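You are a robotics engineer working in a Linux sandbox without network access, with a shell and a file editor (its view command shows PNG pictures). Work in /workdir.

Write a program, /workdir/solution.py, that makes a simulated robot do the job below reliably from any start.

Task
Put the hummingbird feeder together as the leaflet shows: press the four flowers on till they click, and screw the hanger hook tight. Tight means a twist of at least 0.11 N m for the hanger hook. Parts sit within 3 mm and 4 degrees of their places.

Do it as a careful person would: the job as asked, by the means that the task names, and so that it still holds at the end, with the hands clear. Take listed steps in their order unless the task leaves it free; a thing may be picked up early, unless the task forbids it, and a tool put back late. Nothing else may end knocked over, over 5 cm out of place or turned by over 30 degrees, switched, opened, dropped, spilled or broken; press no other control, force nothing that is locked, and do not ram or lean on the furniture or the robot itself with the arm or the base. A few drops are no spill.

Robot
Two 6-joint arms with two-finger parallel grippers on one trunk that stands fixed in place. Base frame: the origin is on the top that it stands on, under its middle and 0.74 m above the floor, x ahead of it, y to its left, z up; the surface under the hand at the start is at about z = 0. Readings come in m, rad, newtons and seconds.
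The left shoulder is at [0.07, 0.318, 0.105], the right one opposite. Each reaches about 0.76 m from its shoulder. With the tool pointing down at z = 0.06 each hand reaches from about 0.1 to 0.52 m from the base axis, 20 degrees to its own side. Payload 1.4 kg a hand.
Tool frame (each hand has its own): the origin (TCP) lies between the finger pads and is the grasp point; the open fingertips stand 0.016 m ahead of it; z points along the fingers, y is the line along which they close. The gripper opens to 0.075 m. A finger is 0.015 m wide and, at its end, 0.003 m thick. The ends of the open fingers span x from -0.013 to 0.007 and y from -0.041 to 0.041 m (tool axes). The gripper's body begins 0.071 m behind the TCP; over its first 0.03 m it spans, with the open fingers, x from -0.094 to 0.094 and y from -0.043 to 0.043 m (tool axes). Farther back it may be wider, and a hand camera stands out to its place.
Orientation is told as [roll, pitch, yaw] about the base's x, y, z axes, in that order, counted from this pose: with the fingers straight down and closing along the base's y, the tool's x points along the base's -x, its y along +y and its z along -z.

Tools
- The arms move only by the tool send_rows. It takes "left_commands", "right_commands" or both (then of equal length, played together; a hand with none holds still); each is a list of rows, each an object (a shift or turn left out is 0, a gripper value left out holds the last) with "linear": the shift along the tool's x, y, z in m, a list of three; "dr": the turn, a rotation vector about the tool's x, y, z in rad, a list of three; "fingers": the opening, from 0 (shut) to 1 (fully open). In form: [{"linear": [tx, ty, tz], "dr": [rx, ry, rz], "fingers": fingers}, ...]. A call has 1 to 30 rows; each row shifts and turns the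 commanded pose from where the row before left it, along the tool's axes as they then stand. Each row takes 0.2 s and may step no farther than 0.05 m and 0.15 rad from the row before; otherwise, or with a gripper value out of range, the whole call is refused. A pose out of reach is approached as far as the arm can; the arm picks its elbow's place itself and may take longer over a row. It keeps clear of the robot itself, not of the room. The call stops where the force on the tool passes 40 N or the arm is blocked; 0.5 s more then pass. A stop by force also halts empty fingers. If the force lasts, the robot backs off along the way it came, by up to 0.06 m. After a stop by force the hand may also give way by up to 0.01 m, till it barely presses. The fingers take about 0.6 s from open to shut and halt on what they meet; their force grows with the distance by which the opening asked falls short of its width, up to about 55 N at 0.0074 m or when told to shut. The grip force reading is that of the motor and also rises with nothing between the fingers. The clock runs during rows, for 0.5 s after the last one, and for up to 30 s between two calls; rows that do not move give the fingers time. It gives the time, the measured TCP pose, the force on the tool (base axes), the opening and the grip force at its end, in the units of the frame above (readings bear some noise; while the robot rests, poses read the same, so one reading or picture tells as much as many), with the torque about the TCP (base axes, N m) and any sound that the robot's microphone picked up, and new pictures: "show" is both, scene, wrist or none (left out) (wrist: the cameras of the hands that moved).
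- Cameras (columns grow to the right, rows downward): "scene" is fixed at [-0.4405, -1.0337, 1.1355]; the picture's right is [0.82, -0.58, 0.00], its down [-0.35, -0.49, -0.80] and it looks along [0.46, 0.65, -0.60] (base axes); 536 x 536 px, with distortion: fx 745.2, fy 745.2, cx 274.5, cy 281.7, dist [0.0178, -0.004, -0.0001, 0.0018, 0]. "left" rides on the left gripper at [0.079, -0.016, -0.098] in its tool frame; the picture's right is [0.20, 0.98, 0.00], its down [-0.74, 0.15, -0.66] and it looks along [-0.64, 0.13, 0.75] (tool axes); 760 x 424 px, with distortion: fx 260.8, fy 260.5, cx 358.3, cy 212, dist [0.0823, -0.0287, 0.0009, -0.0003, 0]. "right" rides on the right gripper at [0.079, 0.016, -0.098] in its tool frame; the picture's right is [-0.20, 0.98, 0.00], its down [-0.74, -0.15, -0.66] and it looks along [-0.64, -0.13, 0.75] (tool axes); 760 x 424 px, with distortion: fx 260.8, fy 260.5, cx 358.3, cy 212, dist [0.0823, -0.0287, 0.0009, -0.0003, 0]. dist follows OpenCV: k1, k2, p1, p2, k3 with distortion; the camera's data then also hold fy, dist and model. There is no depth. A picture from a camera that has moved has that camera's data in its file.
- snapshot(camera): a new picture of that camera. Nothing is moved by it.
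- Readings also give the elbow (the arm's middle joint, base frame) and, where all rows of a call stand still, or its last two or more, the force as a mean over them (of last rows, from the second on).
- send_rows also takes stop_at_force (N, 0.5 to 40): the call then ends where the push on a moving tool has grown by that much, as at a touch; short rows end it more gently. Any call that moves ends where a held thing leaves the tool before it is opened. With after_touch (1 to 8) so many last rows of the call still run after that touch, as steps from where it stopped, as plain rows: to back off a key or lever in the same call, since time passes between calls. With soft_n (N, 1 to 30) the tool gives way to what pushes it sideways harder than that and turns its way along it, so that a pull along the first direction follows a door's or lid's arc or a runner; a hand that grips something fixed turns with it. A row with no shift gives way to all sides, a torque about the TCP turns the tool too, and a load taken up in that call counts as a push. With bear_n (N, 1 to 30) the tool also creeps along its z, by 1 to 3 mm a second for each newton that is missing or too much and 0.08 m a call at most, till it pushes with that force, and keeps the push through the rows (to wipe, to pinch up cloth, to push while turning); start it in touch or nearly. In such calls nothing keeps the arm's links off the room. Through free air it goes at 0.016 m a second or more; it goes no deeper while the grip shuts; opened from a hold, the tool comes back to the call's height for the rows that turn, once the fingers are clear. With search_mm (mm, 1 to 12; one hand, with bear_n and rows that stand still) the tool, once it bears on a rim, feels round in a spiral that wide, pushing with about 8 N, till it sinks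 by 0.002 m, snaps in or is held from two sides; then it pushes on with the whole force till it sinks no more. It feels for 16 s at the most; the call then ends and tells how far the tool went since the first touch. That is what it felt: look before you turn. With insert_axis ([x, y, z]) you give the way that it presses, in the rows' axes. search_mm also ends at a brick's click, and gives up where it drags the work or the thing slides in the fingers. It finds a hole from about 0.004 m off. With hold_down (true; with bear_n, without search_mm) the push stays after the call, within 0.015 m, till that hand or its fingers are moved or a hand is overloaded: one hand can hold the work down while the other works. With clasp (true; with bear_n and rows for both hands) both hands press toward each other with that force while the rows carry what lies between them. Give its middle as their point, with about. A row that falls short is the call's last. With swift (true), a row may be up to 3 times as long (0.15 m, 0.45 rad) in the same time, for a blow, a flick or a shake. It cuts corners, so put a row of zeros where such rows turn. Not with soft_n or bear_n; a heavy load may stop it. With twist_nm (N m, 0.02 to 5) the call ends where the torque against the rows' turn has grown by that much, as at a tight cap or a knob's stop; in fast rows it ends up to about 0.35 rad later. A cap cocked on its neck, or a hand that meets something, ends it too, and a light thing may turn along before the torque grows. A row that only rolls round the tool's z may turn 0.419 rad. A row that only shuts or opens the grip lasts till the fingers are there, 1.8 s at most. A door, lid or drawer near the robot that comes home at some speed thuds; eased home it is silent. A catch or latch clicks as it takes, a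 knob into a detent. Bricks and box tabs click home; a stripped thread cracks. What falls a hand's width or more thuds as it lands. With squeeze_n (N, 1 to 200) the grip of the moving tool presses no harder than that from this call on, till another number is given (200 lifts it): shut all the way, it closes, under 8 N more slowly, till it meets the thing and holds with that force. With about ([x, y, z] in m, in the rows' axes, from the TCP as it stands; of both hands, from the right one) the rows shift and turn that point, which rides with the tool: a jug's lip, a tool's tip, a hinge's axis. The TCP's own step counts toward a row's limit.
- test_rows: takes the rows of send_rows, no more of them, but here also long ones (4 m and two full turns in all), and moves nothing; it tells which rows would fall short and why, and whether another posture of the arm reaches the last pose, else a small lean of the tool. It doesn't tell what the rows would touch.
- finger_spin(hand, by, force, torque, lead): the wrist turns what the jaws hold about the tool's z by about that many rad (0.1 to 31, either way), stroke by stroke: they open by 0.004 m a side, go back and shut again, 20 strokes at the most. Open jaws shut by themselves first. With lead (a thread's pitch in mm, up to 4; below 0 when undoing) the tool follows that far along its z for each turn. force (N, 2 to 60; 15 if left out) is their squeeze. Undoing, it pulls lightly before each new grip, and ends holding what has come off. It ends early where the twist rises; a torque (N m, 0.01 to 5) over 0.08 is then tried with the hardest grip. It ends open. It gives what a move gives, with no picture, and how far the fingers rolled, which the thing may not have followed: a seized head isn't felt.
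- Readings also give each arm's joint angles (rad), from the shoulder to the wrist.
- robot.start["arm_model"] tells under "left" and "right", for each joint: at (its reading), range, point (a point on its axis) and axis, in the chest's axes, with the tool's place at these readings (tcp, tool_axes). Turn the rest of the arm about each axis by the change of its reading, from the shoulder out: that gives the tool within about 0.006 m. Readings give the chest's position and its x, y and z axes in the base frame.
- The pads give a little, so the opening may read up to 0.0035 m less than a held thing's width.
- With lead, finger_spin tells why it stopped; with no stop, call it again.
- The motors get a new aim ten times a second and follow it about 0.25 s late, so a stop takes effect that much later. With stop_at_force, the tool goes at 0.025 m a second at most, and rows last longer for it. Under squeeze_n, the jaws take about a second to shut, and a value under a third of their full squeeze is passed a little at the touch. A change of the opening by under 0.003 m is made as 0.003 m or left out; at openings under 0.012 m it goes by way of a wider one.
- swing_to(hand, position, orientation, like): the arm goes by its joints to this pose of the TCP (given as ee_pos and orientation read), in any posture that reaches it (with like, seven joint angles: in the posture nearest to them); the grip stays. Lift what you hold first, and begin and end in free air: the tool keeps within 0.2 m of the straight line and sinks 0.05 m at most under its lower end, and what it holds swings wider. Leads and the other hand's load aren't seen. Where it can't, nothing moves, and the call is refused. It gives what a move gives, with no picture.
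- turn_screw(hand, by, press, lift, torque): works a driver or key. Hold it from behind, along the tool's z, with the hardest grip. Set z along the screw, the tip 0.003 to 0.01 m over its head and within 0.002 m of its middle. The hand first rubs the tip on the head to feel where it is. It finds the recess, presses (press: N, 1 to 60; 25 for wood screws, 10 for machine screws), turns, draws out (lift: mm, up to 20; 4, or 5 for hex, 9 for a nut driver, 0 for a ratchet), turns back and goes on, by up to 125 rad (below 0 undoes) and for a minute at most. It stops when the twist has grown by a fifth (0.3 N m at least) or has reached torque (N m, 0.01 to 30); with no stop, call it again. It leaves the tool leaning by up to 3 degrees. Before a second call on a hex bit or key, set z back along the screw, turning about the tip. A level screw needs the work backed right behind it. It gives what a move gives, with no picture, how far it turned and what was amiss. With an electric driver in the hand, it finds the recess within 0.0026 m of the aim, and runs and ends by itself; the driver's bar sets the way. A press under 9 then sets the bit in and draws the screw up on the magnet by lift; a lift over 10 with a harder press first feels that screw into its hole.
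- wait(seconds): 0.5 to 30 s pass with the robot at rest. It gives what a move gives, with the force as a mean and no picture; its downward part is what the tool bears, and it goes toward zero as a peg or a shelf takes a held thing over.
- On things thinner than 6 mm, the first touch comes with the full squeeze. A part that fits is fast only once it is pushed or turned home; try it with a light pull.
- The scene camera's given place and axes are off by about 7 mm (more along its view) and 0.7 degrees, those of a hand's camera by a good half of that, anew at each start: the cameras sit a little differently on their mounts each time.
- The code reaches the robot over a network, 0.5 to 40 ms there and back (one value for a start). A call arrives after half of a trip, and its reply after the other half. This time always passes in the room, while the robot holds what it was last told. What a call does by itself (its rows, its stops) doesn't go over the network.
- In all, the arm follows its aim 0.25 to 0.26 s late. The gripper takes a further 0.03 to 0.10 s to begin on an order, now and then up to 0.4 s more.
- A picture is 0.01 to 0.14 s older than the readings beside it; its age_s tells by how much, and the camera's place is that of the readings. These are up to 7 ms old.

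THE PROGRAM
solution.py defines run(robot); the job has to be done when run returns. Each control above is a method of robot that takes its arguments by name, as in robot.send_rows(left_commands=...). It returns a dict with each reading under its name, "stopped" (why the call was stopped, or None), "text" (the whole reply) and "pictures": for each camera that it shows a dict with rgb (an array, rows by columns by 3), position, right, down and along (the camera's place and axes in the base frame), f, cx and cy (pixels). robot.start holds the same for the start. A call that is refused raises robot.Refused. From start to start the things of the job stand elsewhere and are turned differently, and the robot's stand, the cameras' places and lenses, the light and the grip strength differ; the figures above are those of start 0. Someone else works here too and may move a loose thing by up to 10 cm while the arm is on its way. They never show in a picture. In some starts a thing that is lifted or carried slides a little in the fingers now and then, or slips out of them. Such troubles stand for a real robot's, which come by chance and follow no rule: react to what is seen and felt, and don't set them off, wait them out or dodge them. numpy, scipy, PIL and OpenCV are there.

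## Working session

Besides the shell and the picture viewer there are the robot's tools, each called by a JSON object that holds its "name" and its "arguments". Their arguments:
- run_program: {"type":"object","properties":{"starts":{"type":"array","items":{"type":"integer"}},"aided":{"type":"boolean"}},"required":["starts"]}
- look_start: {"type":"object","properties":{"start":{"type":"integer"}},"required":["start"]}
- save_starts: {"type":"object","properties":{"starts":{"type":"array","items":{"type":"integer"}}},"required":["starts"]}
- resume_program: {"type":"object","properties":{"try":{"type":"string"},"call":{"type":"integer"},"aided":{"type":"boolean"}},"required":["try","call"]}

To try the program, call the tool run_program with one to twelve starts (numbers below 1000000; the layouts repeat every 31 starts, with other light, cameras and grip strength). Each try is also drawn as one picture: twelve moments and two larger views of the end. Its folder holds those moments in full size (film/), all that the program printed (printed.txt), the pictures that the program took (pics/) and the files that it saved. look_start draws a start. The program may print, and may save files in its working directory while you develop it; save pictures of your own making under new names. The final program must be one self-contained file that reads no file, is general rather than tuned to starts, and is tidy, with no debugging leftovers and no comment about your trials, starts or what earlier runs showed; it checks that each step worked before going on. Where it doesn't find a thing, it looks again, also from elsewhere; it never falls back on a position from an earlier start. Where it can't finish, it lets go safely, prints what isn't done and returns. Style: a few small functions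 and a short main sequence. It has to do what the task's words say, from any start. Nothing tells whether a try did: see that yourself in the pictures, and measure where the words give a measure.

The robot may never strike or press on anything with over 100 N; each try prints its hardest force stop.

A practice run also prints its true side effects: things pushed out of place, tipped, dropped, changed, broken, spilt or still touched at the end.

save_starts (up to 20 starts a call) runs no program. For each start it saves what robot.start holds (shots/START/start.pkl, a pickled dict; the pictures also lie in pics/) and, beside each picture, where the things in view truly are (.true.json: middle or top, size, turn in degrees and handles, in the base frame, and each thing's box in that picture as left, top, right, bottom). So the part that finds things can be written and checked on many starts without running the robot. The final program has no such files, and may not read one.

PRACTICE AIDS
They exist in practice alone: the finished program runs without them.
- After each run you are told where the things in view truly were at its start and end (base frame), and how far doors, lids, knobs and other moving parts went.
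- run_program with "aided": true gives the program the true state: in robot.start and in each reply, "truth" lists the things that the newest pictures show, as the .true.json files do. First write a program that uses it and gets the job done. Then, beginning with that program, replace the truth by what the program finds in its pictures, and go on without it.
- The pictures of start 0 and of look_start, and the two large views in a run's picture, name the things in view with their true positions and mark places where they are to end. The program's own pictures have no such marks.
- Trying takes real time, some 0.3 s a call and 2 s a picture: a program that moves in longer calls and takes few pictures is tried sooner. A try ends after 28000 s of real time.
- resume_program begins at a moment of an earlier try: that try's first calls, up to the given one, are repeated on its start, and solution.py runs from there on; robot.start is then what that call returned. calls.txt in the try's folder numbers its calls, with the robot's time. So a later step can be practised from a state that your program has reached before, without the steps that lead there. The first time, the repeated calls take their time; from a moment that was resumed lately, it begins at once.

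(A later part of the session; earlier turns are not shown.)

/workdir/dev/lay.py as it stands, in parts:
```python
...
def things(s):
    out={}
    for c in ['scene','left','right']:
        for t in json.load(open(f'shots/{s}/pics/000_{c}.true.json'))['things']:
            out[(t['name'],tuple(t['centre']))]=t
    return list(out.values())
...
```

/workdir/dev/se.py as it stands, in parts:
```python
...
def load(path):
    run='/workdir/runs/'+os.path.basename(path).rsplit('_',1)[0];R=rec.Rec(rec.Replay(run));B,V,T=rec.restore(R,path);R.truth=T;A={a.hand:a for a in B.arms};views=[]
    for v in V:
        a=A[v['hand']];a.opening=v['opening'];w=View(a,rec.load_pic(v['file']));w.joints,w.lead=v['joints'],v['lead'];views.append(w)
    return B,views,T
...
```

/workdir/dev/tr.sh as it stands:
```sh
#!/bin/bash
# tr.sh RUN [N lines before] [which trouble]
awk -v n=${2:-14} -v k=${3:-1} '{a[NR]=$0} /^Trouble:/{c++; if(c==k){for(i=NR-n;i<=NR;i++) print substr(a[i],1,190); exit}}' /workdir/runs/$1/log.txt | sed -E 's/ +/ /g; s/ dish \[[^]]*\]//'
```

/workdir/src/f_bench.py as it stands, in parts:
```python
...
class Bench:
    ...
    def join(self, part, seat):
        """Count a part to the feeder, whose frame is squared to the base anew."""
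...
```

```bash
cd /workdir; cat dev/rec.py dev/pl.py dev/hm.py dev/se.py dev/sv.py dev/calls.py dev/ed.py; ls runs | tail -30
```

```text
"""dev wrapper: logs every call; builds the module from src"""
import os
os.environ.setdefault('OPENBLAS_NUM_THREADS','1')
import glob,pickle,time,sys,types,re,io
import numpy as np,cv2
def source(dev=True):
    s=''.join(open(f).read() for f in sorted(glob.glob('/workdir/src/*.py')))
    return s if dev else ''.join(l for l in s.splitlines(True) if '# DEV' not in l)
SRC=None
def build():
    global SRC
    m=types.ModuleType('core');sys.modules['core']=m;s=SRC=SRC or source();p=f'/tmp/core_{abs(hash(s))%99999}.py';open(p,'w').write(s);exec(compile(s,p,'exec'),m.__dict__)
    cv2.setNumThreads(1);np.set_printoptions(suppress=True,linewidth=200,legacy='1.25');m.tell=tell;m.keep=keep;m.save=save
    return m
CUR=None;LIMIT=[1100];N=[0];SHOTS=[]
def truth_of(R,name,near=None):
    T=[t for t in (R.truth or []) if t['name']==name]
    if not T: return None
    return T[0] if near is None else min(T,key=lambda t:np.linalg.norm(np.array(t['centre'])-near))
def tell(arm,tag,goal,part=None):
    import core as C
    R=arm.robot;e=C.gap(goal,arm.tool);r=arm.reply;h=arm.hand;x='';part=part or arm.load
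    d=truth_of(R,'nectar dish')
    if part is not None and R.truth:
        est=(arm.tool@arm.held if arm.load else part.pose)[:3,3];t=truth_of(R,part.shape.name,est)
        if t:
            x=f"| true z {t['foot_top_z'][0]*1e3:.0f} tilt {t['tilt']}"
            if d and np.hypot(*(np.array(t['centre'])-d['centre'])[:2])<.08:
                o=np.array(t['centre'])-d['centre'];c=truth_of(R,'feeder cover')
                if part.shape is C.FLOWER and c: o=min((np.array(t['centre'])-c['centre']-.0476*C.heading(np.radians(c['yaw']+45+90*k)) for k in range(4)),key=lambda v:np.hypot(*v[:2]))
                x+=f" off {(o[:2]*1e3).round().astype(int)} dish {d['centre'][:2]} t{d['tilt']}"
    elif d and tag.startswith(('roll','stroke')):
        t=truth_of(R,'hanger hook')
        if t: x=f"| z {t['foot_top_z'][0]*1e3:.0f} t{t['tilt']} yaw {t['yaw']:.0f} rel {(t['yaw']-d['yaw'])%360:.0f} dish {d['centre'][:2]} t{d['tilt']}"
    snd=[l for l in r['text'].split('\n') if not l.startswith(('left_','right_','chest','t:','left joints','right joints'))]
    print(f"  [{R.n} {R.t:.0f}s] {tag} e{(e[:3]*1e3).round(1)} {np.degrees(np.linalg.norm(e[3:])):.1f}d f{np.round(r[h+'_contact_force']).astype(int)} w{arm.opening*1e3:.1f}",x,*snd)
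def keep(view,tag):
    import core as C
    R=view.dev_rows;uv=R[:,6:8]
    if not len(uv): return
    b=np.array([*np.maximum(uv.min(0)-15,0),*(uv.max(0)+15)]).astype(int)
    im=view.data['rgb'][b[1]:b[3],b[0]:b[2],::-1];k=min(470/im.shape[1],330/im.shape[0]);im=cv2.resize(im,None,fx=k,fy=k,interpolation=cv2.INTER_CUBIC)
    for q,o in zip(uv,R[:,5]): cv2.circle(im,tuple(np.round((q-b[:2])*k+(k-1)/2).astype(int)),1,(0,255,0) if abs(o)<1 else (255,0,0),-1)
    cv2.putText(im,f'{view.arm.robot.n} {tag}',(3,14),0,.5,(255,255,255));N[0]+=1;cv2.imwrite(f'fit{N[0]:03d}_{tag}.jpg',im)
class Rec:
    def __init__(s,robot,n=0):
        global CUR;CUR=s
        s.r=robot;s.start=robot.start;s.n0=n;s.Refused=robot.Refused;s.log=[];s.t0=time.time();s.truth=robot.start.get('truth');s.t=robot.start.get('t');s.n=n
    def __getattr__(s,name):
        if name.startswith('__'): raise AttributeError(name)
        def call(**kw):
            if len(s.log)>LIMIT[0]: raise KeyboardInterrupt('call limit')
            r=getattr(s.r,name)(**kw);s.n+=1;s.truth=r.get('truth',s.truth);s.t=r.get('t',s.t)
            s.log.append((name,kw,{k:v for k,v in r.items() if k!='pictures'}));return r
        return call
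    def dump(s): open('core.txt','w').write(SRC);pickle.dump(({k:v for k,v in s.start.items() if k!='pictures'},s.log),open('log.pkl','wb'))
SHAPES=('DISH','RING','COVER','FLOWER','MOAT','HOOK','STANDING')
class P(pickle.Pickler):
    def persistent_id(s,o):
        import core
        if type(o) is core.Picture: return ('cam',{k:(v if k!='rgb' else None) for k,v in o.data.items()})
        if isinstance(o,Rec): return 'robot'
        for n in SHAPES:
            if o is getattr(core,n): return n
class U(pickle.Unpickler):
    def persistent_load(s,k):
        import core
        if isinstance(k,tuple): return core.Picture({**k[1],'rgb':np.zeros((424,760,3),np.uint8)})
        return s.robot if k=='robot' else getattr(core,k)
def save(R,tag,*state,**kw):
    if kw: report(state[0])
    P(open(f'ck_{tag}.pkl' if not os.path.exists(f'ck_{tag}.pkl') and tag!='trouble' else f'ck_{tag}_{R.n}.pkl','wb')).dump((R.n,state));print(f'== checkpoint {tag} call {R.n} t {R.t:.0f} cpu {time.process_time():.0f} real {time.time()-R.t0:.0f}')
def restore(R,path):
    u=U(open(path,'rb'));u.robot=R;R.n,state=u.load();return state
class Replay:
    """a robot that answers from a run's log"""
    class Refused(Exception): pass
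    def __init__(s,run):
        s.start,s.log=pickle.load(open(run+'/log.pkl','rb'));s.k=0
        s.start['pictures']={h:load_pic(f'{run}/pics/000_{h}.png') for h in('left','right') if os.path.exists(f'{run}/pics/000_{h}.png')}
        s.pics=[f for f in sorted(glob.glob(run+'/pics/*.png'),key=lambda f:int(os.path.basename(f).split('_')[0])) if not os.path.basename(f).startswith('000')]
    def __getattr__(s,name):
        if name.startswith('__'): raise AttributeError(name)
        def call(**kw):
            n,k,r=s.log[s.k];s.k+=1;assert n==name,(s.k,n,name)
            if n=='snapshot': r={**r,'pictures':{kw['camera']:load_pic(s.pics.pop(0))}}
            return r
        return call
def load_pic(f):
    import json
    d=json.load(open(f[:-4]+'.json'));d['rgb']=cv2.imread(f)[:,:,::-1].copy();d['file']=f;return d

def main(robot,job,ck=None,loud=0):
    """runs job(R,*state); all output goes to log.txt, only '==' lines and the end to stdout"""
    import contextlib,traceback
    R=Rec(robot);state=restore(R,ck) if ck else ();out=io.StringIO()
    try:
        with contextlib.redirect_stdout(out): job(R,*state)
    except BaseException as e: out.write(traceback.format_exc())
    finally:
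        R.dump();T=out.getvalue();open('log.txt','w').write(T);L=T.strip().split('\n')
        print(' '.join(l.split()[2]+'@'+l.split()[4] if l[0]=='=' else '<'+l[9:70]+'>' for l in L if l.startswith(('== check','Trouble:')) and not l.startswith('== checkpoint s')),'|',L[-1][:150])
def report(B):
    import core as C
    for p in B.parts:
        t=truth_of(CUR,p.shape.name,p.pose[:3,3]);c=C.apply(p.pose,.0585*C.UP) if p.shape is C.HOOK else p.pose[:3,3]
        if t: print(p.shape.name[-5:],((c-t['centre'])[:2]*1e3).round(),end='; ')
    print()
"""offline plans for the hook at first checkpoints"""
import sys,glob,time,os;sys.path.insert(0,'/workdir/dev')
import rec
C=rec.build();from core import *
def ck(run,name='ck_p0.pkl'):
    R=rec.Rec(rec.Replay(run));B,=rec.restore(R,run+'/'+name)
    for a in B.arms: a.clicks=0
    return B
def show(p,h):
    if not p.arm: return 'none'
    along=apply(inv(h.pose),apply(p.grasp,PADS))[2]
    return f"{p.arm.hand[0]} c{p.cost:.2f} p{np.degrees(p.pitch):.0f} g{p.grip.gape*1e3:.0f} s{along*1e3:.0f} z{apply(p.grasp,PADS)[2]*1e3:.0f} skew{np.degrees(wrap(bearing(p.grasp[:,1])+rad(90)-bearing(h.pose[:,2]),np.pi)):.0f} el{p.arm.reach(p.grasp)[2]:.2f}"
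def one(run):
    B=ck(run);H=[p for p in B.parts if p.shape is HOOK]
    if not H: return run+' no hook'
    h=H[0];t=time.process_time();a=B.plan_shift(h);t1=time.process_time();b=B.plan_shift(h,True);t2=time.process_time()
    return f"{os.path.basename(run)} r{min(norm(centre(h)[:2]-a.base[:2]) for a in B.arms):.2f} shift {show(a,h)} ({t1-t:.1f}s) | stand {show(b,h)} ({t2-t1:.1f}s)"
if __name__=='__main__':
    import multiprocessing as mp
    with mp.Pool(2) as P:
        for l in P.imap(one,[r for a in sys.argv[1:] for r in sorted(glob.glob(f'/workdir/runs/{a}')) if os.path.exists(r+'/ck_p0.pkl')]): print(l,flush=True)
import sys;sys.path.insert(0,'/workdir/dev')
from pl import *
from mont import montage
from lay import things
def hm(run,name='ck_p0.pkl'):
    B=ck('/workdir/runs/'+run,name);H=B.heights();im=cv2.applyColorMap(np.uint8(np.sqrt(np.clip(H/.28,0,1))*255),cv2.COLORMAP_VIRIDIS)
    im[~B.table]=im[~B.table]*.7;k=2;im=cv2.resize(im,None,fx=k,fy=k,interpolation=cv2.INTER_NEAREST)
    P=lambda c:tuple(int(v) for v in ((np.array(c[:2])-GRID[0,0,:2])/CELL*k)[::-1])
    for t in things(int(run.split('start')[1])%31):
        if not any(n in t['name'] for n in('feeder','nectar','perch','moat')):
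            a=rad(t['yaw']);s=t['size'];box=cv2.boxPoints((P(t['centre']),(s[1]/CELL*k,s[0]/CELL*k),-t['yaw']));cv2.polylines(im,[np.int32(box)],True,(0,0,255),1)
    im=np.ascontiguousarray(im[::-1,::-1][:470,60:-60]);cv2.putText(im,run,(5,460),0,.6,(255,255,255));return im
if __name__=='__main__': cv2.imwrite('/workdir/dev/a.png',montage([hm(r) for r in sys.argv[1:]],2))
"""offline survey evaluation"""
import sys;sys.path.insert(0,'/workdir/dev')
from fo import *
import os,time,io,contextlib
def load(path):
    run='/workdir/runs/'+os.path.basename(path).rsplit('_',1)[0];R=rec.Rec(rec.Replay(run));B,V,T=rec.restore(R,path);R.truth=T;A={a.hand:a for a in B.arms};views=[]
    for v in V:
        a=A[v['hand']];a.opening=v['opening'];w=View(a,rec.load_pic(v['file']));w.joints,w.lead=v['joints'],v['lead'];views.append(w)
    return B,views,T
def one(path):
    B,views,T=load(path);t0=time.process_time();o=os.path.basename(path)[:-4].replace('start','')+f' n{len(B.fitted)} '
    try:
        with contextlib.redirect_stdout(out:=io.StringIO()): B.study(views)
    except Trouble as e: return o+str(e)
    if not B.parts: return o+'NO DISH'
    for p in B.parts:
        t=rec.truth_of(rec.CUR,{'feeder':'nectar dish'}.get(p.shape.name,p.shape.name),p.pose[:3,3]);c=apply(p.pose,.0585*UP) if p.shape.name==HOOK.name else p.pose[:3,3]
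        e=norm((c-t['centre'])[:2])*1e3 if t else -1
        if p.shape.name=='feeder' and len(B.fitted)>1:
            fl=[s for k,s in B.fitted if k is FLOWER];F=[np.array(t['centre']) for t in T if t['name']==FLOWER.name]
            if fl: o+='yaw%.0f '%max(min(norm((apply(p.pose,s[:3,3])-f)[:2]) for f in F)*1e3 for s in fl)
        if p.shape is not FLOWER or e>8 or support(p.track)<1: o+=f"{'STAND' if p.shape is STANDING else p.shape.name.split()[-1]} {support(p.track):.1f}/{e:.0f} "
    miss=[s.name.split()[-1] for s in set(KIT[len(B.fitted):]) if sum(p.shape.name==s.name for p in B.parts)<KIT[len(B.fitted):].count(s)]
    o+=' '.join(l.split()[1][:2]+l[l.index('['):] for l in out.getvalue().split('\n') if l.startswith('    ') and ('hook' in l or 'moat' in l or 'flower' in l))
    return o+(f'MISS {miss}' if miss else '')+f' {time.process_time()-t0:.0f}s'
if __name__=='__main__':
    import multiprocessing as mp
    with mp.Pool(2) as P:
        for l in P.imap(one,sorted(f for a in sys.argv[1:] for f in glob.glob(f'/tmp/sv/*{a}*.pkl'))): print(l,flush=True)
"""python dev/sv.py RUN...: replays, and pickles (bench, views, truth) at each study into /tmp/sv"""
import sys,os,io,contextlib,pickle;sys.path.insert(0,'/workdir/dev');import rec
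os.makedirs('/tmp/sv',exist_ok=True);os.makedirs('/tmp/rp',exist_ok=True)
for run in [os.path.abspath(r) for r in sys.argv[1:]]:
    os.chdir('/tmp/rp');rec.SRC=open(run+'/core.txt').read();G={};exec(open(run+'/solution.py').read(),G);import core as C;C=sys.modules['core'];old=C.Bench.study;C.keep=lambda *a:0;C.save=lambda *a,**k:0
    left=[max(1,open(run+'/log.txt').read().count("found [('eder'")//2+open(run+'/log.txt').read().count("found [('dish'")//2+open(run+'/log.txt').read().count("dish is not to be seen"))]
    def study(s,views):
        V=[dict(file=v.data['file'],hand=v.arm.hand,opening=v.opening,joints=v.joints,lead=v.lead) for v in views];T={}
        for a,k,r in rec.CUR.log[-70:]:
            for t in r.get('truth') or []: T[t['name'],tuple(round(x,2) for x in t['centre'])]=t
        rec.P(open(f'/tmp/sv/{os.path.basename(run)}_{rec.CUR.n}.pkl','wb')).dump((0,(s,V,list(T.values()))));left[0]-=1
        if not left[0]: raise KeyboardInterrupt
        return old(s,views)
    C.Bench.study=study
    with contextlib.redirect_stdout(io.StringIO()): G['run'](rec.Replay(run))
"""python dev/calls.py RUN FIRST LAST [name]: short list of calls"""
import sys,pickle,numpy as np
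S,L=pickle.load(open(f'/workdir/runs/{sys.argv[1]}/log.pkl','rb'));name=sys.argv[4] if len(sys.argv)>4 else None
for n in range(int(sys.argv[2]),int(sys.argv[3])+1):
    f,k,r=L[n-1];h=k.get('hand') or k.get('camera') or ('left' if 'left_commands' in k else 'right')
    rows=k.get(h+'_commands',[]);o=f"{n} {f} {h} {len(rows)}r t{r.get('t')}"
    if h+'_ee_pos' in r: o+=f" p{np.round(r[h+'_ee_pos'],3)} w{r[h+'_grip_width']} j{np.round(np.array(r[h+'_joint angles'])[[0,1,3,4,5,6]],2)}"
    o+=' '.join(l[:260] for l in r['text'].split('\n') if not l.startswith(('left_','right_','chest','t:','left joints','right joints','truth')) and f!='snapshot')
    for t in r.get('truth') or []:
        if name and name in t['name']: o+=f" | {t['centre']} t{t['tilt']}"
    print(o)
def sub(f,a,b,n=1):
    f='/workdir/src/'+f if '/' not in f else f
    s=open(f).read();assert a in s,(f,a);open(f,'w').write(s.replace(a,b,n))
def between(f,a,b,new):
    f='/workdir/src/'+f if '/' not in f else f
    s=open(f).read();i=s.index(a);j=s.index(b,i) if b else len(s);open(f,'w').write(s[:i]+new+s[j:])
030_start54
030_start57
030_start58
031_start76
032_start63
032_start64
032_start65
032_start66
032_start67
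032_start70
032_start71
032_start72
032_start73
032_start75
032_start83
032_start85
033_start24
034_start12
035_start107
035_start74
035_start78
035_start79
035_start81
035_start84
035_start86
035_start87
035_start90
035_start91
035_start92
035_start97
```

```bash
cd /workdir; for s in 79 90 87; do echo "== $s"; grep -n "Trouble" runs/035_start$s/log.txt; done; dev/tr.sh 035_start79 10 1; echo; dev/tr.sh 035_start79 10 2; echo;  dev/tr.sh 035_start79 10 3
```

```text
== 79
138:Trouble: the right arm was stopped: out of reach.
184:Trouble: the left arm was stopped: out of reach.
235:Trouble: the feeder flower is out of reach.
== 90
118:Trouble: the right arm was stopped: out of reach.
121:Trouble: the right arm was stopped: out of reach.
154:Trouble: the right arm was stopped: out of reach.
== 87
308:Trouble: the left arm was stopped: out of reach.
['left hand out of reach, approached as far as the arm can: row 1 (row 1: the arm would meet the other arm; short by 0.005 m and 0.017 rad)']
 [269 374s] down 13 e[ 2.2 2.3 12.7] 0.7d f[ 0 -1 0] w50.0 
 [270 376s] down 16 e[ 0.1 0.6 -0.6] 0.4d f[ 6 -14 1] w50.0 
['left hand out of reach, approached as far as the arm can: row 1 (row 1: the arm would meet the other arm; short by 0.006 m and 0.0 rad)']
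 [272 377s] down 7 e[-1.5 0.3 6.4] 0.3d f[ 1 -2 0] w50.0 
 [272 377s] shut e[-1.5 0.3 13.1] 0.3d f[ 1 -2 0] w50.0 | true z 0 tilt 0
 take feeder flower right cost 20.30 pitch -40 [0.37 0.26 2.36 1.18 1.49 0.04] 0.05
 vantage [ 0. -0.12 0. ] [-0.77 -0.71 -0.66]
 spot feeder flower 0.89 0.89 [-1.3 1.8 0.4]
["right hand out of reach, approached as far as the arm can: row 6 (row 6: the arm would meet the robot's body; short by 0.004 m and 0.0 rad)"]
Trouble: the right arm was stopped: out of reach.

 take feeder flower left cost 21.08 pitch 40 [1.54 0.84 1.09 0.66 2.07 0.64] 0.05
 barred [1.54 0.84 1.09 0.66 2.07 0.64]
 take feeder flower left cost 21.45 pitch 40 [1.57 0.98 0.8 0.96 2.2 0.94] 0.05
 barred [1.57 0.98 0.8 0.96 2.2 0.94]
 take feeder flower left cost 21.83 pitch 40 [ 1.35 0.82 1.13 0.62 1.16 -0.6 ] 0.05
 barred [ 1.35 0.82 1.13 0.62 1.16 -0.6 ]
 take feeder flower left cost 21.91 pitch -40 [1.19 1.15 0.69 1.16 0.91 1.78] 0.05
 vantage [0.04 0.12 0.04] [-0.73 -0.63 0.21]
 spot feeder flower 0.95 0.95 [ 0.8 -1.5 0.3]
["left hand out of reach, approached as far as the arm can: row 14 (row 14: the arm would meet the robot's body; short by 0.005 m and 0.0 rad)"]
Trouble: the left arm was stopped: out of reach.

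 take feeder flower right cost 37.58 pitch 30 [ 1.13 -1.32 2.76 1.28 1.93 0.76] 0.05
 barred [ 1.13 -1.32 2.76 1.28 1.93 0.76]
 take feeder flower right cost 38.80 pitch 20 [ 0.82 -1.02 2.73 1.2 1.85 1.01] 0.05
 barred [ 0.82 -1.02 2.73 1.2 1.85 1.01]
 take feeder flower right cost 39.41 pitch 0 [ 1.2 -0.98 2.74 1.32 1.56 -1.72] 0.05
 barred [ 1.2 -0.98 2.74 1.32 1.56 -1.72]
 take feeder flower right cost 43.67 pitch 20 [ 0.38 -1.09 2.74 1.16 1.34 -0.68] 0.05
 barred [ 0.38 -1.09 2.74 1.16 1.34 -0.68]
 take feeder flower right cost 44.32 pitch 20 [ 0.85 -0.94 2.71 1.23 1.89 1.31] 0.05
 barred [ 0.85 -0.94 2.71 1.23 1.89 1.31]
Trouble: the feeder flower is out of reach.
```

```bash
cd /workdir; cut -c1-210 runs/035_start79/log.txt | sed -n '95,138p' | sed -E 's/ +/ /g; s/ dish \[[^]]*\]//'; echo; cut -c1-210 runs/035_start79/log.txt | sed -n '236,262p' | sed -E 's/ +/ /g; s/ dish \[[^]]*\]//'; python - <<'P'
import sys;sys.path.insert(0,'dev')
from lay import things
for L in (17,28,25,29):
    print(L,[(t['name'].split()[-1],[round(x,2) for x in t['centre'][:2]]) for t in things(L)])
P
```

```text
 spot feeder 0.73 0.73 [-0.2 0.1 -0.2]
 [210 301s] done e[0. 0. 0.] 0.0d f[-2 0 -4] w75.0 | true z 46 tilt 0 off [1 0] t0
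== checkpoint p3 call 210 t 301 cpu 35 real 509
 awkward 0.1
 take feeder flower right cost 0.31 pitch 10 [-0.57 -0.31 2.47 0.79 1.66 0.69] 0.05
 vantage [0. 0. 0.] [-0.98 -0.89 -0.8 ]
 spot feeder flower 0.92 0.92 [-1.3 -1. -1.6]
 [222 312s] down 27 e[ 0.1 1.6 -0.9] 0.2d f[0 1 2] w50.0 
 [223 314s] down 14 e[1. 0.5 0.2] 0.4d f[1 2 3] w50.0 
 [224 316s] down 0 e[ 0.3 -0.3 0. ] 0.1d f[1 2 4] w50.0 
 [225 316s] shut e[ 0.3 -0.4 -0.1] 0.2d f[2 2 4] w28.6 | true z 0 tilt 0
 held 1.0 [ -0.2 0.3 0.4 9.8 -15.1 -6.7]
 vantage [-0.04 0.06 0. ] [-0.77 -0.76 -0.75]
 held 0.93 [ 0.5 -0.2 -0.5 -194. 15.3 -1232.4]
 spot feeder 0.73 0.73 [ 2.1 0.3 -1.6]
 held 0.91 [ -0.4 0.2 0.1 -195.9 -4.5 -1264. ]
 spot feeder 0.75 0.75 [-1.2 -0.6 0. ]
 [240 334s] down 12 e[ 0.4 -0.9 -0.1] 0.6d f[-1 -1 3] w28.6 | true z 58 tilt 2 off [ 0 -1] t0
 [241 336s] down 4 e[ 1.3 -0.8 1.8] 0.5d f[ 1 -1 4] w28.6 | true z 53 tilt 2 off [ 1 -1] t0
 [242 337s] down -4 e[-0. -0.2 3.6] 0.3d f[ 2 -1 7] w28.6 | true z 47 tilt 2 off [ 0 -1] t0
 [243 339s] press 10 e[ 0.6 -0. -1.5] 0.1d f[-2 0 10] w28.6 | true z 47 tilt 2 off [ 0 -1] t0
 [244 340s] press 16 e[ 0.4 -0.3 -3.6] 0.3d f[-1 -1 15] w28.6 | true z 45 tilt 2 off [ 0 -1] t0 heard: snap
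 spot feeder 0.88 0.88 [ 1.4 -0.4 0.4]
 placed feeder flower 0.97 [-0. 0.1 0. ] tilt [-1. -0.3]
 spot feeder 0.9 0.9 [ 0. 0. -0.5]
 [250 346s] done e[0. 0. 0.] 0.0d f[-1 2 -3] w75.0 | true z 46 tilt 0 off [ 0 -1] t0
== checkpoint p4 call 250 t 346 cpu 38 real 580
 awkward 0.0
 take feeder flower left cost 12.75 pitch 40 [ 1.31 0.97 0.85 0.89 1.02 -0.9 ] 0.05
 vantage [-0.04 -0. 0. ] [-0.84 -0.84 -0.78]
 spot feeder flower 0.72 0.72 [-6.6 0.1 2.6]
["left hand out of reach, approached as far as the arm can: row 4 (row 4: the arm would meet the robot's body; short by 0.01 m and 0.0 rad)"]
 [267 372s] down 27 e[2.7 2.5 0.3] 0.6d f[ 2 -5 3] w50.0 
['left hand out of reach, approached as far as the arm can: row 1 (row 1: the arm would meet the other arm; short by 0.005 m and 0.017 rad)']
 [269 374s] down 13 e[ 2.2 2.3 12.7] 0.7d f[ 0 -1 0] w50.0 
 [270 376s] down 16 e[ 0.1 0.6 -0.6] 0.4d f[ 6 -14 1] w50.0 
['left hand out of reach, approached as far as the arm can: row 1 (row 1: the arm would meet the other arm; short by 0.006 m and 0.0 rad)']
 [272 377s] down 7 e[-1.5 0.3 6.4] 0.3d f[ 1 -2 0] w50.0 
 [272 377s] shut e[-1.5 0.3 13.1] 0.3d f[ 1 -2 0] w50.0 | true z 0 tilt 0
 take feeder flower right cost 20.30 pitch -40 [0.37 0.26 2.36 1.18 1.49 0.04] 0.05
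 vantage [ 0. -0.12 0. ] [-0.77 -0.71 -0.66]
 spot feeder flower 0.89 0.89 [-1.3 1.8 0.4]
["right hand out of reach, approached as far as the arm can: row 6 (row 6: the arm would meet the robot's body; short by 0.004 m and 0.0 rad)"]
Trouble: the right arm was stopped: out of reach.

== checkpoint trouble call 496 t 694 cpu 85 real 1021
 feeder [2.68]
found [('eder', 2.7)]
 feeder flower [7.16, 0.3, 0.52, 0.12]
 ant moat [3.95, 0.41, 0.08, 0.18]
 hanger hook [0.5]
found [('eder', 2.7), ('ower', 7.2), ('moat', 4.0), ('hook', 0.5)]
lower [-15. -2.]; moat [-4. -7.]; hook [-22. -3.]; 
== checkpoint p5 call 567 t 814 cpu 98 real 1151
 awkward 0.0
 take feeder flower left cost 23.35 pitch 30 [ 1.43 0.89 0.95 0.77 1.54 -0.1 ] 0.05
 barred [ 1.43 0.89 0.95 0.77 1.54 -0.1 ]
 take feeder flower left cost 23.47 pitch 30 [ 1.41 0.93 0.88 0.83 1.4 -0.36] 0.05
 barred [ 1.41 0.93 0.88 0.83 1.4 -0.36]
 take feeder flower left cost 23.53 pitch 30 [1.48 0.93 0.86 0.85 1.82 0.4 ] 0.05
 barred [1.48 0.93 0.86 0.85 1.82 0.4 ]
 take feeder flower left cost 23.60 pitch 40 [ 1.43 0.72 1.32 0.39 1.52 -0.09] 0.05
 barred [ 1.43 0.72 1.32 0.39 1.52 -0.09]
 take feeder flower left cost 23.60 pitch 40 [1.47 0.73 1.32 0.4 1.72 0.14] 0.05
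 barred [1.47 0.73 1.32 0.4 1.72 0.14]
 take feeder flower left cost 23.62 pitch 40 [ 1.39 0.76 1.26 0.46 1.33 -0.34] 0.05
 barred [ 1.39 0.76 1.26 0.46 1.33 -0.34]
 take feeder flower left cost 23.62 pitch 40 [1.51 0.76 1.24 0.49 1.9 0.38] 0.05
 barred [1.51 0.76 1.24 0.49 1.9 0.38]
 take feeder flower left cost 26.56 pitch 30 [ 1.39 1. 0.73 0.98 1.28 -0.62] 0.05
 barred [ 1.39 1. 0.73 0.98 1.28 -0.62]
 take feeder flower right cost 31.50 pitch -40 [ 0.73 0.26 2.36 1.18 1.6 -0.09] 0.05
17 [('dish', [0.38, -0.29]), ('ring', [0.34, -0.06]), ('cover', [0.19, -0.66]), ('moat', [0.28, 0.17]), ('flower', [0.24, -0.24]), ('flower', [0.14, -0.26]), ('flower', [0.23, -0.49]), ('flower', [0.23, -0.39]), ('hook', [0.21, -0.12]), ('label', [0.44, 0.3]), ('pot', [0.35, 0.31]), ('label', [0.44, 0.34]), ('label', [0.44, 0.38]), ('stand', [0.44, 0.36]), ('pot', [0.35, 0.4]), ('label', [0.44, 0.42])]
28 [('dish', [0.39, -0.33]), ('ring', [0.33, -0.04]), ('cover', [0.12, -0.5]), ('moat', [0.28, 0.23]), ('flower', [0.34, -0.49]), ('flower', [0.13, -0.24]), ('flower', [0.16, -0.65]), ('flower', [0.26, -0.36]), ('hook', [0.22, 0.09]), ('label', [0.44, 0.3]), ('pot', [0.35, 0.31]), ('label', [0.44, 0.34]), ('label', [0.44, 0.38]), ('stand', [0.44, 0.36]), ('pot', [0.35, 0.4]), ('label', [0.44, 0.42])]
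25 [('dish', [0.36, 0.21]), ('ring', [0.23, 0.45]), ('cover', [0.47, 0.01]), ('moat', [0.56, 0.61]), ('flower', [0.14, 0.09]), ('flower', [0.2, 0.23]), ('flower', [0.31, -0.05]), ('flower', [0.13, -0.02]), ('hook', [0.22, 0.61]), ('leaflet', [0.58, 0.33]), ('block', [0.4, 0.61])]
29 [('dish', [0.31, -0.22]), ('ring', [0.31, 0.0]), ('cover', [0.41, -0.47]), ('moat', [0.07, -0.09]), ('flower', [0.15, -0.25]), ('flower', [0.17, -0.45]), ('flower', [0.1, -0.54]), ('flower', [0.29, -0.48]), ('hook', [0.37, 0.19]), ('label', [0.39, 0.35]), ('label', [0.39, 0.39]), ('pot', [0.3, 0.36]), ('block', [0.42, 0.19]), ('label', [0.39, 0.43]), ('stand', [0.39, 0.41]), ('label', [0.39, 0.47])]
```

```bash
cd /workdir; cut -c1-210 runs/035_start90/log.txt | sed -n '100,175p' | sed -E 's/ +/ /g; s/ dish \[[^]]*\]//'; echo; dev/tr.sh 035_start87 10 1
```

```text
 spot feeder 0.65 0.65 [-0.8 0.5 -0.9]
 held 0.73 [ -0.4 -0.1 0.3 -127.5 -34.6 -1099.3]
 spot feeder 0.68 0.68 [0.2 0.1 0.4]
 [229 307s] down 13 e[ 0.6 -2.8 -1.5] 0.4d f[-5 0 0] w28.4 | true z 58 tilt 5 off [-2 -1] t0
 [230 308s] down 4 e[ 1. -0.4 0.7] 0.3d f[ 0 -1 3] w28.4 | true z 52 tilt 4 off [0 0] t0
 [231 309s] down -4 e[ 1. -0. 3.4] 0.3d f[ 5 -2 6] w28.4 | true z 46 tilt 4 off [0 0] t0
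 [232 311s] press 10 e[-0.3 0.9 -1.4] 0.2d f[-1 0 11] w28.4 | true z 46 tilt 4 off [0 0] t0
 [233 312s] press 16 e[-0. 0.3 -3.3] 0.3d f[-2 0 16] w28.4 | true z 45 tilt 4 off [ 0 -1] t0 heard: snap
 spot feeder 0.64 0.64 [ 1.2 -0.4 -0.2]
 placed feeder flower 0.94 [-0.2 0.7 -0.3] tilt [-1. -0.1]
 spot feeder 0.67 0.67 [-0.2 0.2 -0.2]
 [239 319s] done e[0. 0. 0.] 0.0d f[-9 2 -5] w74.9 | true z 46 tilt 0 off [ 0 -1] t0
== checkpoint p4 call 239 t 319 cpu 36 real 546
 awkward 0.0
 take feeder flower right cost 4.77 pitch -20 [ 0.21 -0.15 2.52 1.1 1.39 0.48] 0.05
 vantage [0.04 0.06 0. ] [-0.87 -0.79 -0.69]
 spot feeder flower 0.96 0.96 [ 0.1 -1. 1.5]
["right hand out of reach, approached as far as the arm can: row 5 (row 5: the arm would meet the robot's body; short by 0.011 m and 0.0 rad)"]
Trouble: the right arm was stopped: out of reach.
== checkpoint trouble call 250 t 330 cpu 37 real 558
["right hand out of reach, approached as far as the arm can: row 7 (row 7: the arm would meet the robot's body; short by 0.005 m and 0.07 rad)"]
Trouble: the right arm was stopped: out of reach.
== checkpoint trouble call 254 t 334 cpu 38 real 564
 feeder [2.91]
found [('eder', 2.9)]
 feeder flower [6.53, 1.26, 1.17, 0.16, 0.14]
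 ant moat [2.6, 0.17, 0.23, 0.04]
 hanger hook [1.73]
found [('eder', 2.9), ('ower', 6.5), ('ower', 1.3), ('moat', 2.6), ('hook', 1.7)]
lower [-5. -1.]; lower [-6. 3.]; hook [-4. -1.]; 
== checkpoint p4 call 324 t 439 cpu 52 real 687
 awkward 0.0
 take feeder flower left cost 5.13 pitch 40 [ 1.3 0.85 1.09 0.79 0.98 -0.87] 0.05
 barred [ 1.3 0.85 1.09 0.79 0.98 -0.87]
 take feeder flower left cost 6.30 pitch 30 [ 1.35 0.97 0.81 1.04 1.14 -0.88] 0.05
 barred [ 1.35 0.97 0.81 1.04 1.14 -0.88]
 take feeder flower left cost 7.08 pitch 30 [ 1.37 0.86 1.01 0.84 1.24 -0.6 ] 0.05
 barred [ 1.37 0.86 1.01 0.84 1.24 -0.6 ]
 take feeder flower left cost 8.20 pitch 30 [1.51 0.97 0.81 1.05 2. 0.97] 0.05
 barred [1.51 0.97 0.81 1.05 2. 0.97]
 take feeder flower right cost 8.36 pitch -40 [-0.06 0.19 2.45 1.16 1.26 0.39] 0.05
 barred [-0.06 0.04 2.35 1.4 1.26 0.39]
 take feeder flower left cost 8.43 pitch 30 [ 1.39 0.8 1.13 0.72 1.36 -0.33] 0.05
 barred [ 1.39 0.8 1.13 0.72 1.36 -0.33]
 take feeder flower left cost 9.00 pitch 40 [ 1.36 0.67 1.44 0.38 1.28 -0.31] 0.05
 barred [ 1.36 0.67 1.44 0.38 1.28 -0.31]
 take feeder flower right cost 9.02 pitch 0 [ 0.41 -0.56 2.64 1.06 1.55 0.7 ] 0.05
 barred [ 0.41 -0.56 2.64 1.06 1.55 0.7 ]
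 take feeder flower left cost 9.04 pitch 30 [1.49 0.86 1.01 0.85 1.9 0.69] 0.05
 barred [1.49 0.86 1.01 0.85 1.9 0.69]
 take feeder flower right cost 11.37 pitch -40 [0.6 0.33 2.27 1.25 1.5 0.08] 0.05
 vantage [-0. 0.12 0. ] [-0.67 -0.48 0.66]
 spot feeder flower 0.88 0.88 [ 0.8 0.4 -0. ]
["right hand out of reach, approached as far as the arm can: row 4 (row 4: the arm would meet the robot's body; short by 0.013 m and 0.0 rad)"]
Trouble: the right arm was stopped: out of reach.
== checkpoint trouble call 344 t 472 cpu 62 real 733
 feeder [2.63]
found [('eder', 2.6)]
 feeder flower [6.92, 1.24, 1.19, 0.23, 0.17]
 ant moat [2.15, 0.29, 0.07, 0.05]
 hanger hook [1.74]
found [('eder', 2.6), ('ower', 6.9), ('ower', 1.2), ('moat', 2.1), ('hook', 1.7)]
lower [-4. -2.]; lower [-7. 2.]; hook [-3. 1.]; 
== checkpoint p4 call 412 t 576 cpu 78 real 850
 awkward 0.0
 take feeder flower left cost 4.24 pitch -40 [1.16 1.04 0.93 1.06 0.87 1.78] 0.05
 vantage [0.04 0.06 0. ] [-0.81 -0.75 -0.74]
 spot feeder flower 0.98 0.98 [-5.1 -0.9 0.3]
 [423 606s] down 28 e[ 1.7 0.1 10.9] 1.8d f[0 0 2] w50.0 
 [424 608s] down 30 e[2.1 0.1 6.9] 1.7d f[0 2 2] w50.0 
 [424 608s] shut e[ 2.1 0.1 37.3] 1.7d f[0 2 2] w50.0 | true z 0 tilt 0
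 take feeder flower left cost 7.17 pitch -40 [1.17 1.04 0.93 1.06 0.88 1.79] 0.05
 vantage [0.04 0.06 0. ] [-0.81 -0.74 -0.74]
 spot feeder flower 0.96 0.96 [0.7 1. 0.6]
 [439 624s] down 28 e[ 2.8 1.6 10.3] 1.9d f[2 0 3] w50.0 
 [440 625s] down 30 e[1.8 3.4 6.7] 1.3d f[-1 2 1] w50.0 

 vantage [-0.08 0. 0. ] [-0.75 -0.67 -0.67]
 spot feeder 0.64 0.64 [-1.8 -1.1 -1.8]
 loop 0.82 -66.0
 [570 752s] stroke 0 e[ 0.5 -3.2 1.6] 0.7d f[-4 2 -2] w1.4 | z 94 t0 yaw -64 rel 33 t0
 [571 756s] rolled 0.05 e[ 1.4 -1.6 0.5] 0.4d f[ 1 -1 4] w1.4 | z 94 t0 yaw -125 rel 333 t0
 spot feeder 0.63 0.63 [ 1. -0.8 -0.1]
== checkpoint s0 call 574 t 758 cpu 63 real 1203
 [578 770s] stroke 1 e[-1.8 -0.7 -1.1] 0.6d f[-4 2 -3] w1.7 | z 94 t0 yaw -122 rel 336 t0
 [580 779s] rolled 0.13 e[-0.1 0.9 -0.6] 0.4d f[-2 1 -3] w1.7 | z 93 t0 yaw 56 rel 155 t0
["left hand out of reach, approached as far as the arm can: row 1 (row 1: the arm can't take that pose from this posture; short by 0.0 m and 0.052 rad)"]
Trouble: the left arm was stopped: out of reach.
```

```bash
cd /workdir; grep -v barred runs/035_start79/log.txt | cut -c1-190 | awk '/^Trouble/{c++} c>=1' | grep -E "take|shut|Trouble|found|checkpoint p|out of" | sed -E 's/ +/ /g; s/ dish \[[^]]*\]//' | awk 'NR<=14 || NR>44' | head -60; echo; grep -v barred runs/035_start90/log.txt | cut -c1-190 | awk '/^Trouble/{c++} c>=3' | grep -E "take|shut|Trouble|found|checkpoint p|out of" | sed -E 's/ +/ /g; s/ dish \[[^]]*\]//' | head -24; python dev/calls.py 035_start87 578 582
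```

```text
Trouble: the right arm was stopped: out of reach.
found [('eder', 2.8)]
found [('eder', 2.8), ('ower', 7.3), ('ower', 2.1), ('moat', 4.1), ('hook', 0.5)]
== checkpoint p4 call 355 t 506 cpu 58 real 775
 take feeder flower right cost 0.26 pitch 10 [-0.89 -0.05 2.27 0.69 1.53 -0.15] 0.05
 [368 533s] shut e[-0.8 -0.1 -0.2] 0.1d f[-2 0 5] w28.3 | true z 0 tilt 0
== checkpoint p5 call 392 t 564 cpu 61 real 844
 take feeder flower left cost 21.08 pitch 40 [1.54 0.84 1.09 0.66 2.07 0.64] 0.05
 take feeder flower left cost 21.45 pitch 40 [1.57 0.98 0.8 0.96 2.2 0.94] 0.05
 take feeder flower left cost 21.83 pitch 40 [ 1.35 0.82 1.13 0.62 1.16 -0.6 ] 0.05
 take feeder flower left cost 21.91 pitch -40 [1.19 1.15 0.69 1.16 0.91 1.78] 0.05
["left hand out of reach, approached as far as the arm can: row 14 (row 14: the arm would meet the robot's body; short by 0.005 m and 0.0 rad)"]
Trouble: the left arm was stopped: out of reach.
found [('eder', 2.9)]
 take feeder flower left cost 23.60 pitch 40 [1.47 0.73 1.32 0.4 1.72 0.14] 0.05
 take feeder flower left cost 23.62 pitch 40 [ 1.39 0.76 1.26 0.46 1.33 -0.34] 0.05
 take feeder flower left cost 23.62 pitch 40 [1.51 0.76 1.24 0.49 1.9 0.38] 0.05
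 take feeder flower left cost 26.56 pitch 30 [ 1.39 1. 0.73 0.98 1.28 -0.62] 0.05
 take feeder flower right cost 31.50 pitch -40 [ 0.73 0.26 2.36 1.18 1.6 -0.09] 0.05
 take feeder flower right cost 33.19 pitch -30 [-0.5 -0.17 2.63 1.1 1.29 0.44] 0.05
 take feeder flower right cost 35.14 pitch -40 [-0.36 0.12 2.52 1.11 1.29 0.29] 0.05
 take feeder flower right cost 35.39 pitch -40 [ 2.74 -0.21 2.83 1.14 1.82 -0.36] 0.05
 take feeder flower left cost 35.73 pitch 50 [ 1.28 0.86 1.12 0.62 0.87 -0.85] 0.05
 take feeder flower right cost 37.30 pitch -40 [0.02 0.21 2.42 1.15 1.38 0.17] 0.05
 [596 860s] shut e[0.4 0.5 4.2] 1.0d f[-2 -1 10] w28.3 | true z 0 tilt 1 the right forearm leant on something, up to 11 N
 take feeder flower right cost 0.22 pitch 0 [0.91 0.37 1.8 0.91 1.55 0.07] 0.05
 [624 896s] shut e[-0.2 -0.1 -0.5] 0.1d f[ 2 -1 6] w28.3 | true z 0 tilt 0
== checkpoint p6 call 649 t 927 cpu 117 real 1322
 take ant moat right cost 0.70 pitch 20 [ 1.15 0.84 1.01 0.88 1.49 -0.2 ] 0.075
 [662 944s] shut e[-0.8 0.8 -1.3] 0.4d f[2 2 7] w50.4 | true z 0 tilt 0
== checkpoint p7 call 688 t 977 cpu 120 real 1404
 take hanger hook right cost 0.18 pitch 35 [-0.54 -0.09 2.4 0.19 1.76 0.29] 0.024
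 [701 992s] shut e[-0.6 -0.8 -0.4] 0.2d f[0 1 5] w2.7 | true z -11 tilt 96
 take hanger hook right cost 0.56 pitch 20 [ 0.88 -0.08 1.99 0.86 1.73 0.49] 0.045
 [729 1032s] shut e[0.1 0.1 2. ] 0.4d f[0 2 5] w3.4 | true z 0 tilt 0
== checkpoint p8 call 778 t 1092 cpu 128 real 1616

Trouble: the right arm was stopped: out of reach.
found [('eder', 2.6)]
found [('eder', 2.6), ('ower', 6.9), ('ower', 1.2), ('moat', 2.1), ('hook', 1.7)]
== checkpoint p4 call 412 t 576 cpu 78 real 850
 take feeder flower left cost 4.24 pitch -40 [1.16 1.04 0.93 1.06 0.87 1.78] 0.05
 [424 608s] shut e[ 2.1 0.1 37.3] 1.7d f[0 2 2] w50.0 | true z 0 tilt 0
 take feeder flower left cost 7.17 pitch -40 [1.17 1.04 0.93 1.06 0.88 1.79] 0.05
 [440 625s] shut e[ 1.8 3.4 36.6] 1.3d f[-1 2 1] w50.0 | true z 0 tilt 0
 take feeder flower left cost 12.29 pitch 30 [ 1.42 0.78 1.18 0.66 1.51 -0.07] 0.05
 take feeder flower left cost 13.09 pitch 40 [ 1.41 0.64 1.5 0.31 1.48 -0.07] 0.05
 take feeder flower right cost 14.76 pitch -40 [ 0.92 0.32 2.28 1.25 1.63 -0.08] 0.05
 take feeder flower right cost 14.93 pitch 10 [ 0.63 -0.74 2.68 1.05 1.65 0.65] 0.05
 take feeder flower left cost 16.12 pitch 30 [1.47 0.81 1.12 0.72 1.79 0.43] 0.05
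 take feeder flower right cost 16.40 pitch -40 [0.28 0.29 2.33 1.22 1.38 0.24] 0.05
 [463 660s] shut e[-0. -0.5 0.7] 0.4d f[0 2 4] w28.4 | true z 0 tilt 1
 take feeder flower right cost 2.21 pitch 0 [0.77 0.21 2.02 0.91 1.55 0.01] 0.05
 [493 703s] shut e[ 0.4 1.3 -0.7] 0.4d f[0 0 5] w28.1 | true z 0 tilt 0
== checkpoint p5 call 518 t 733 cpu 94 real 1048
 take feeder flower right cost 0.41 pitch 10 [-1.3 0.38 1.75 0.82 1.61 0.3 ] 0.05
 [533 753s] shut e[-0.2 -0.3 -1.3] 0.2d f[1 1 4] w28.4 | true z 0 tilt 0
== checkpoint p6 call 559 t 785 cpu 96 real 1130
 take ant moat left cost 0.33 pitch -10 [ 0.58 0.1 2.19 0.96 1.73 -0.94] 0.075
 [574 806s] shut e[ 1.1 0.6 -0.2] 0.6d f[2 1 6] w50.8 | true z 0 tilt 0
 take ant moat right cost 0.17 pitch 10 [ 1.23 0.16 2.04 0.75 1.53 -0.05] 0.075
578 send_rows left 1r t769.7 p[0.297 0.134 0.152] w0.0017 j[0.44 0.08 1.64 1.45 1.53 1.57]
579 send_rows left 30r t776.3 p[0.323 0.219 0.15 ] w0.0017 j[ 0.43  0.08  1.64  1.44  1.54 -1.26]
580 send_rows left 13r t779.4 p[0.347 0.208 0.15 ] w0.0017 j[ 0.43  0.08  1.64  1.44  1.54 -1.85]
581 send_rows left 1r t781.0 p[0.347 0.208 0.15 ] w0.075 j[ 0.43  0.08  1.64  1.44  1.54 -1.85]left hand out of reach, approached as far as the arm can: row 1 (row 1: the arm can't take that pose from this posture; short by 0.0 m and 0.052 rad)
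582 swing_to left 0r t781.7 p[0.347 0.208 0.15 ] w0.075 j[ 0.43  0.08  1.64  1.44  1.54 -1.85]
```

```bash
cd /workdir; python - <<'P'
import pickle,collections,re,glob
c=collections.Counter()
for r in glob.glob('runs/035_*'):
    S,L=pickle.load(open(r+'/log.pkl','rb'))
    for f,k,x in L:
        if f=='test_rows':
            t=re.sub(r'[-\d.]+','N',x['text']);c[t[:330]]+=1
for t,n in c.most_common(9): print(n,t)
print(S['arm_model']['right'])
P
```

```text
1013 every row is in reach
13 left hand would fall short: row N (row N: the arm would meet the other arm; short by N m and N rad; no clear posture reaches the last pose from here)
9 right hand would fall short: row N, N (row N: the arm would meet the robot's body; short by N m and N rad; no clear posture reaches the last pose from here)
9 right hand would fall short: row N (row N: the arm would meet the robot's body; short by N m and N rad; no clear posture reaches the last pose from here; it does with the tool turned by [N, N, N] rad about the base axes)
6 left hand would fall short: row N (row N: the arm would meet the other arm; short by N m and N rad; no clear posture reaches the last pose from here; it does with the tool turned by [N, N, N] rad about the base axes)
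4 right hand would fall short: row N (row N: the arm would meet the robot's body; short by N m and N rad; no clear posture reaches the last pose from here)
4 left hand would fall short: row N (row N: the arm would meet the robot's body; short by N m and N rad; no clear posture reaches the last pose from here)
3 right hand would fall short: row N, N, N (row N: the arm would meet the robot's body; short by N m and N rad; no clear posture reaches the last pose from here)
3 left hand would fall short: row N (row N: the arm would meet the robot's body; short by N m and N rad; no clear posture reaches the last pose from here; it does with the tool turned by [N, N, N] rad about the base axes)
{'at': [0.01012, 0.44419, 0.0, 1.28858, 1.41319, 1.55439, 0.01902], 'range': [[-2.58309, 3.01942], [-1.53589, 2.05949], [0.0, 0.0], [0.03491, 3.05433], [-1.53589, 1.53589], [0.03491, 3.10669], [-2.05949, 2.05949]], 'point': [[0.06, -0.3, -0.0409], [0.08, -0.2998, 0.0], [0.08, -0.2998, 0.0], [0.1934, -0.2986, 0.2384], [0.4449, -0.2961, 0.2581], [0.4841, -0.2957, 0.1839], [0.4444, -0.2956, 0.1488]], 'axis': [[0.0, 0.0, 1.0], [-0.0101, 1.0, 0.0], [0.0, 0.0, 0.0], [-0.0101, 1.0, 0.0], [-0.0101, 1.0, 0.0], [-0.9999, -0.0101, 0.0044], [-0.0046, 0.0163, -0.9999]], 'slides': [False, False, False, False, False, False, False], 'tcp': [0.3998, -0.293, 0.018], 'tool_axes': [[-1.0, 0.0089, 0.0047], [0.009, 0.9998, 0.0163], [-0.0046, 0.0163, -0.9999]]}
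```

```bash
cd /workdir; python - <<'P'
import pickle,collections,re,glob
for r in sorted(glob.glob('runs/03[025]_*')):
    S,L=pickle.load(open(r+'/log.pkl','rb'));o=[]
    for n,(f,k,x) in enumerate(L):
        if f in('test_rows','snapshot'): continue
        t=[l for l in x['text'].split('\n') if not l.startswith(('left_','right_','chest','t:','left joints','right joints','truth')) and 'snap' not in l and 'out of reach' not in l and 'left the tool' not in l]
        if t: o.append(f"{n+1}:{' '.join(t)[:90]}")
    if o: print(r[5:],len(o),' | '.join(o[:5]))
P
ls runs/035_start79 | grep -v "^fit\|^ck_"; cat runs/035_start79/printed.txt | tail -5
```

```text
035_start79 8 290:the right forearm leant on something, up to 8 N | 594:the right forearm leant on something, up to 7 N | 595:the right forearm leant on something, up to 11 N | 596:the right forearm leant on something, up to 11 N | 597:the right forearm leant on something, up to 8 N
035_start86 302 126:stops so far: 1, the hardest at 58 N stopped in row 7 (right hand): the force on the tool  | 127:stops so far: 1, the hardest at 58 N | 128:stops so far: 1, the hardest at 58 N | 130:stops so far: 1, the hardest at 58 N | 131:stops so far: 1, the hardest at 58 N
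calls.txt
core.txt
film
film.png
log.pkl
log.txt
pics
printed.txt
solution.py
p0@65 p1@129 p2@171 p3@210 p4@250 <the right arm was stopped: out of reach.> trouble@287 p4@355 p5@392 <the left arm was stopped: out of reach.> trouble@408 p5@475 <the feeder flower is out of reach.> trouble@496 p5@567 p6@649 p7@688 p8@778 | The feeder is put together.
```

```bash
cd /workdir; python dev/calls.py 035_start79 288 291 | cut -c1-230; python dev/calls.py 035_start79 591 600 | cut -c1-230; ls runs/035_start79/film; ls runs/035_start79/pics | wc -l; ls runs/035_start79/pics | grep -E "^5[89]|^60"
```

```text
288 send_rows right 1r t402.9 p[ 0.147 -0.318  0.059] w0.075 j[ 0.09  0.16  2.27  1.38  1.68 -0.18]
289 test_rows right 20r tNoneevery row is in reach
290 send_rows right 25r t408.7 p[ 0.232 -0.355  0.274] w0.075 j[-0.31 -0.6   1.7   1.36  1.57 -0.  ]the right forearm leant on something, up to 8 N
291 swing_to left 0r t409.5 p[0.234 0.356 0.274] w0.05 j[-0.31 -0.6   1.7   1.35  1.57 -0.  ]
591 send_rows right 8r t852.6 p[ 0.131 -0.26   0.056] w0.05 j[0.01 0.1  2.35 1.34 1.38 0.18]
592 send_rows right 5r t854.1 p[ 0.132 -0.26   0.044] w0.05 j[0.02 0.1  2.38 1.28 1.38 0.18]
593 send_rows right 5r t855.7 p[ 0.132 -0.261  0.03 ] w0.05 j[0.01 0.14 2.4  1.22 1.38 0.17]
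594 send_rows right 5r t857.2 p[ 0.132 -0.26   0.021] w0.05 j[0.02 0.18 2.42 1.17 1.38 0.17]the right forearm leant on something, up to 7 N
595 send_rows right 4r t858.6 p[ 0.132 -0.26   0.02 ] w0.05 j[0.02 0.18 2.42 1.17 1.38 0.17]the right forearm leant on something, up to 11 N
596 send_rows right 1r t859.7 p[ 0.132 -0.26   0.02 ] w0.0283 j[0.02 0.18 2.42 1.17 1.38 0.17]the right forearm leant on something, up to 11 N
597 send_rows right 5r t861.4 p[ 0.132 -0.261  0.033] w0.0283 j[0.01 0.15 2.39 1.23 1.38 0.17]the right forearm leant on something, up to 8 N
598 wait right 0r t862.4 p[ 0.132 -0.261  0.033] w0.0283 j[0.02 0.15 2.39 1.23 1.38 0.17]
599 wait right 0r t863.4 p[ 0.132 -0.26   0.034] w0.0283 j[0.02 0.15 2.39 1.23 1.38 0.17]
600 snapshot right 0r tNone
00_0s.png
01_40s.png
02_82s.png
03_159s.png
04_224s.png
05_312s.png
06_442s.png
07_613s.png
08_800s.png
09_985s.png
10_1160s.png
11_1348s.png
270
582_left.json
582_left.png
586_right.json
586_right.png
590_right.json
590_right.png
593_right.json
593_right.png
597_right.json
597_right.png
603_right.json
603_right.png
608_right.json
608_right.png
```

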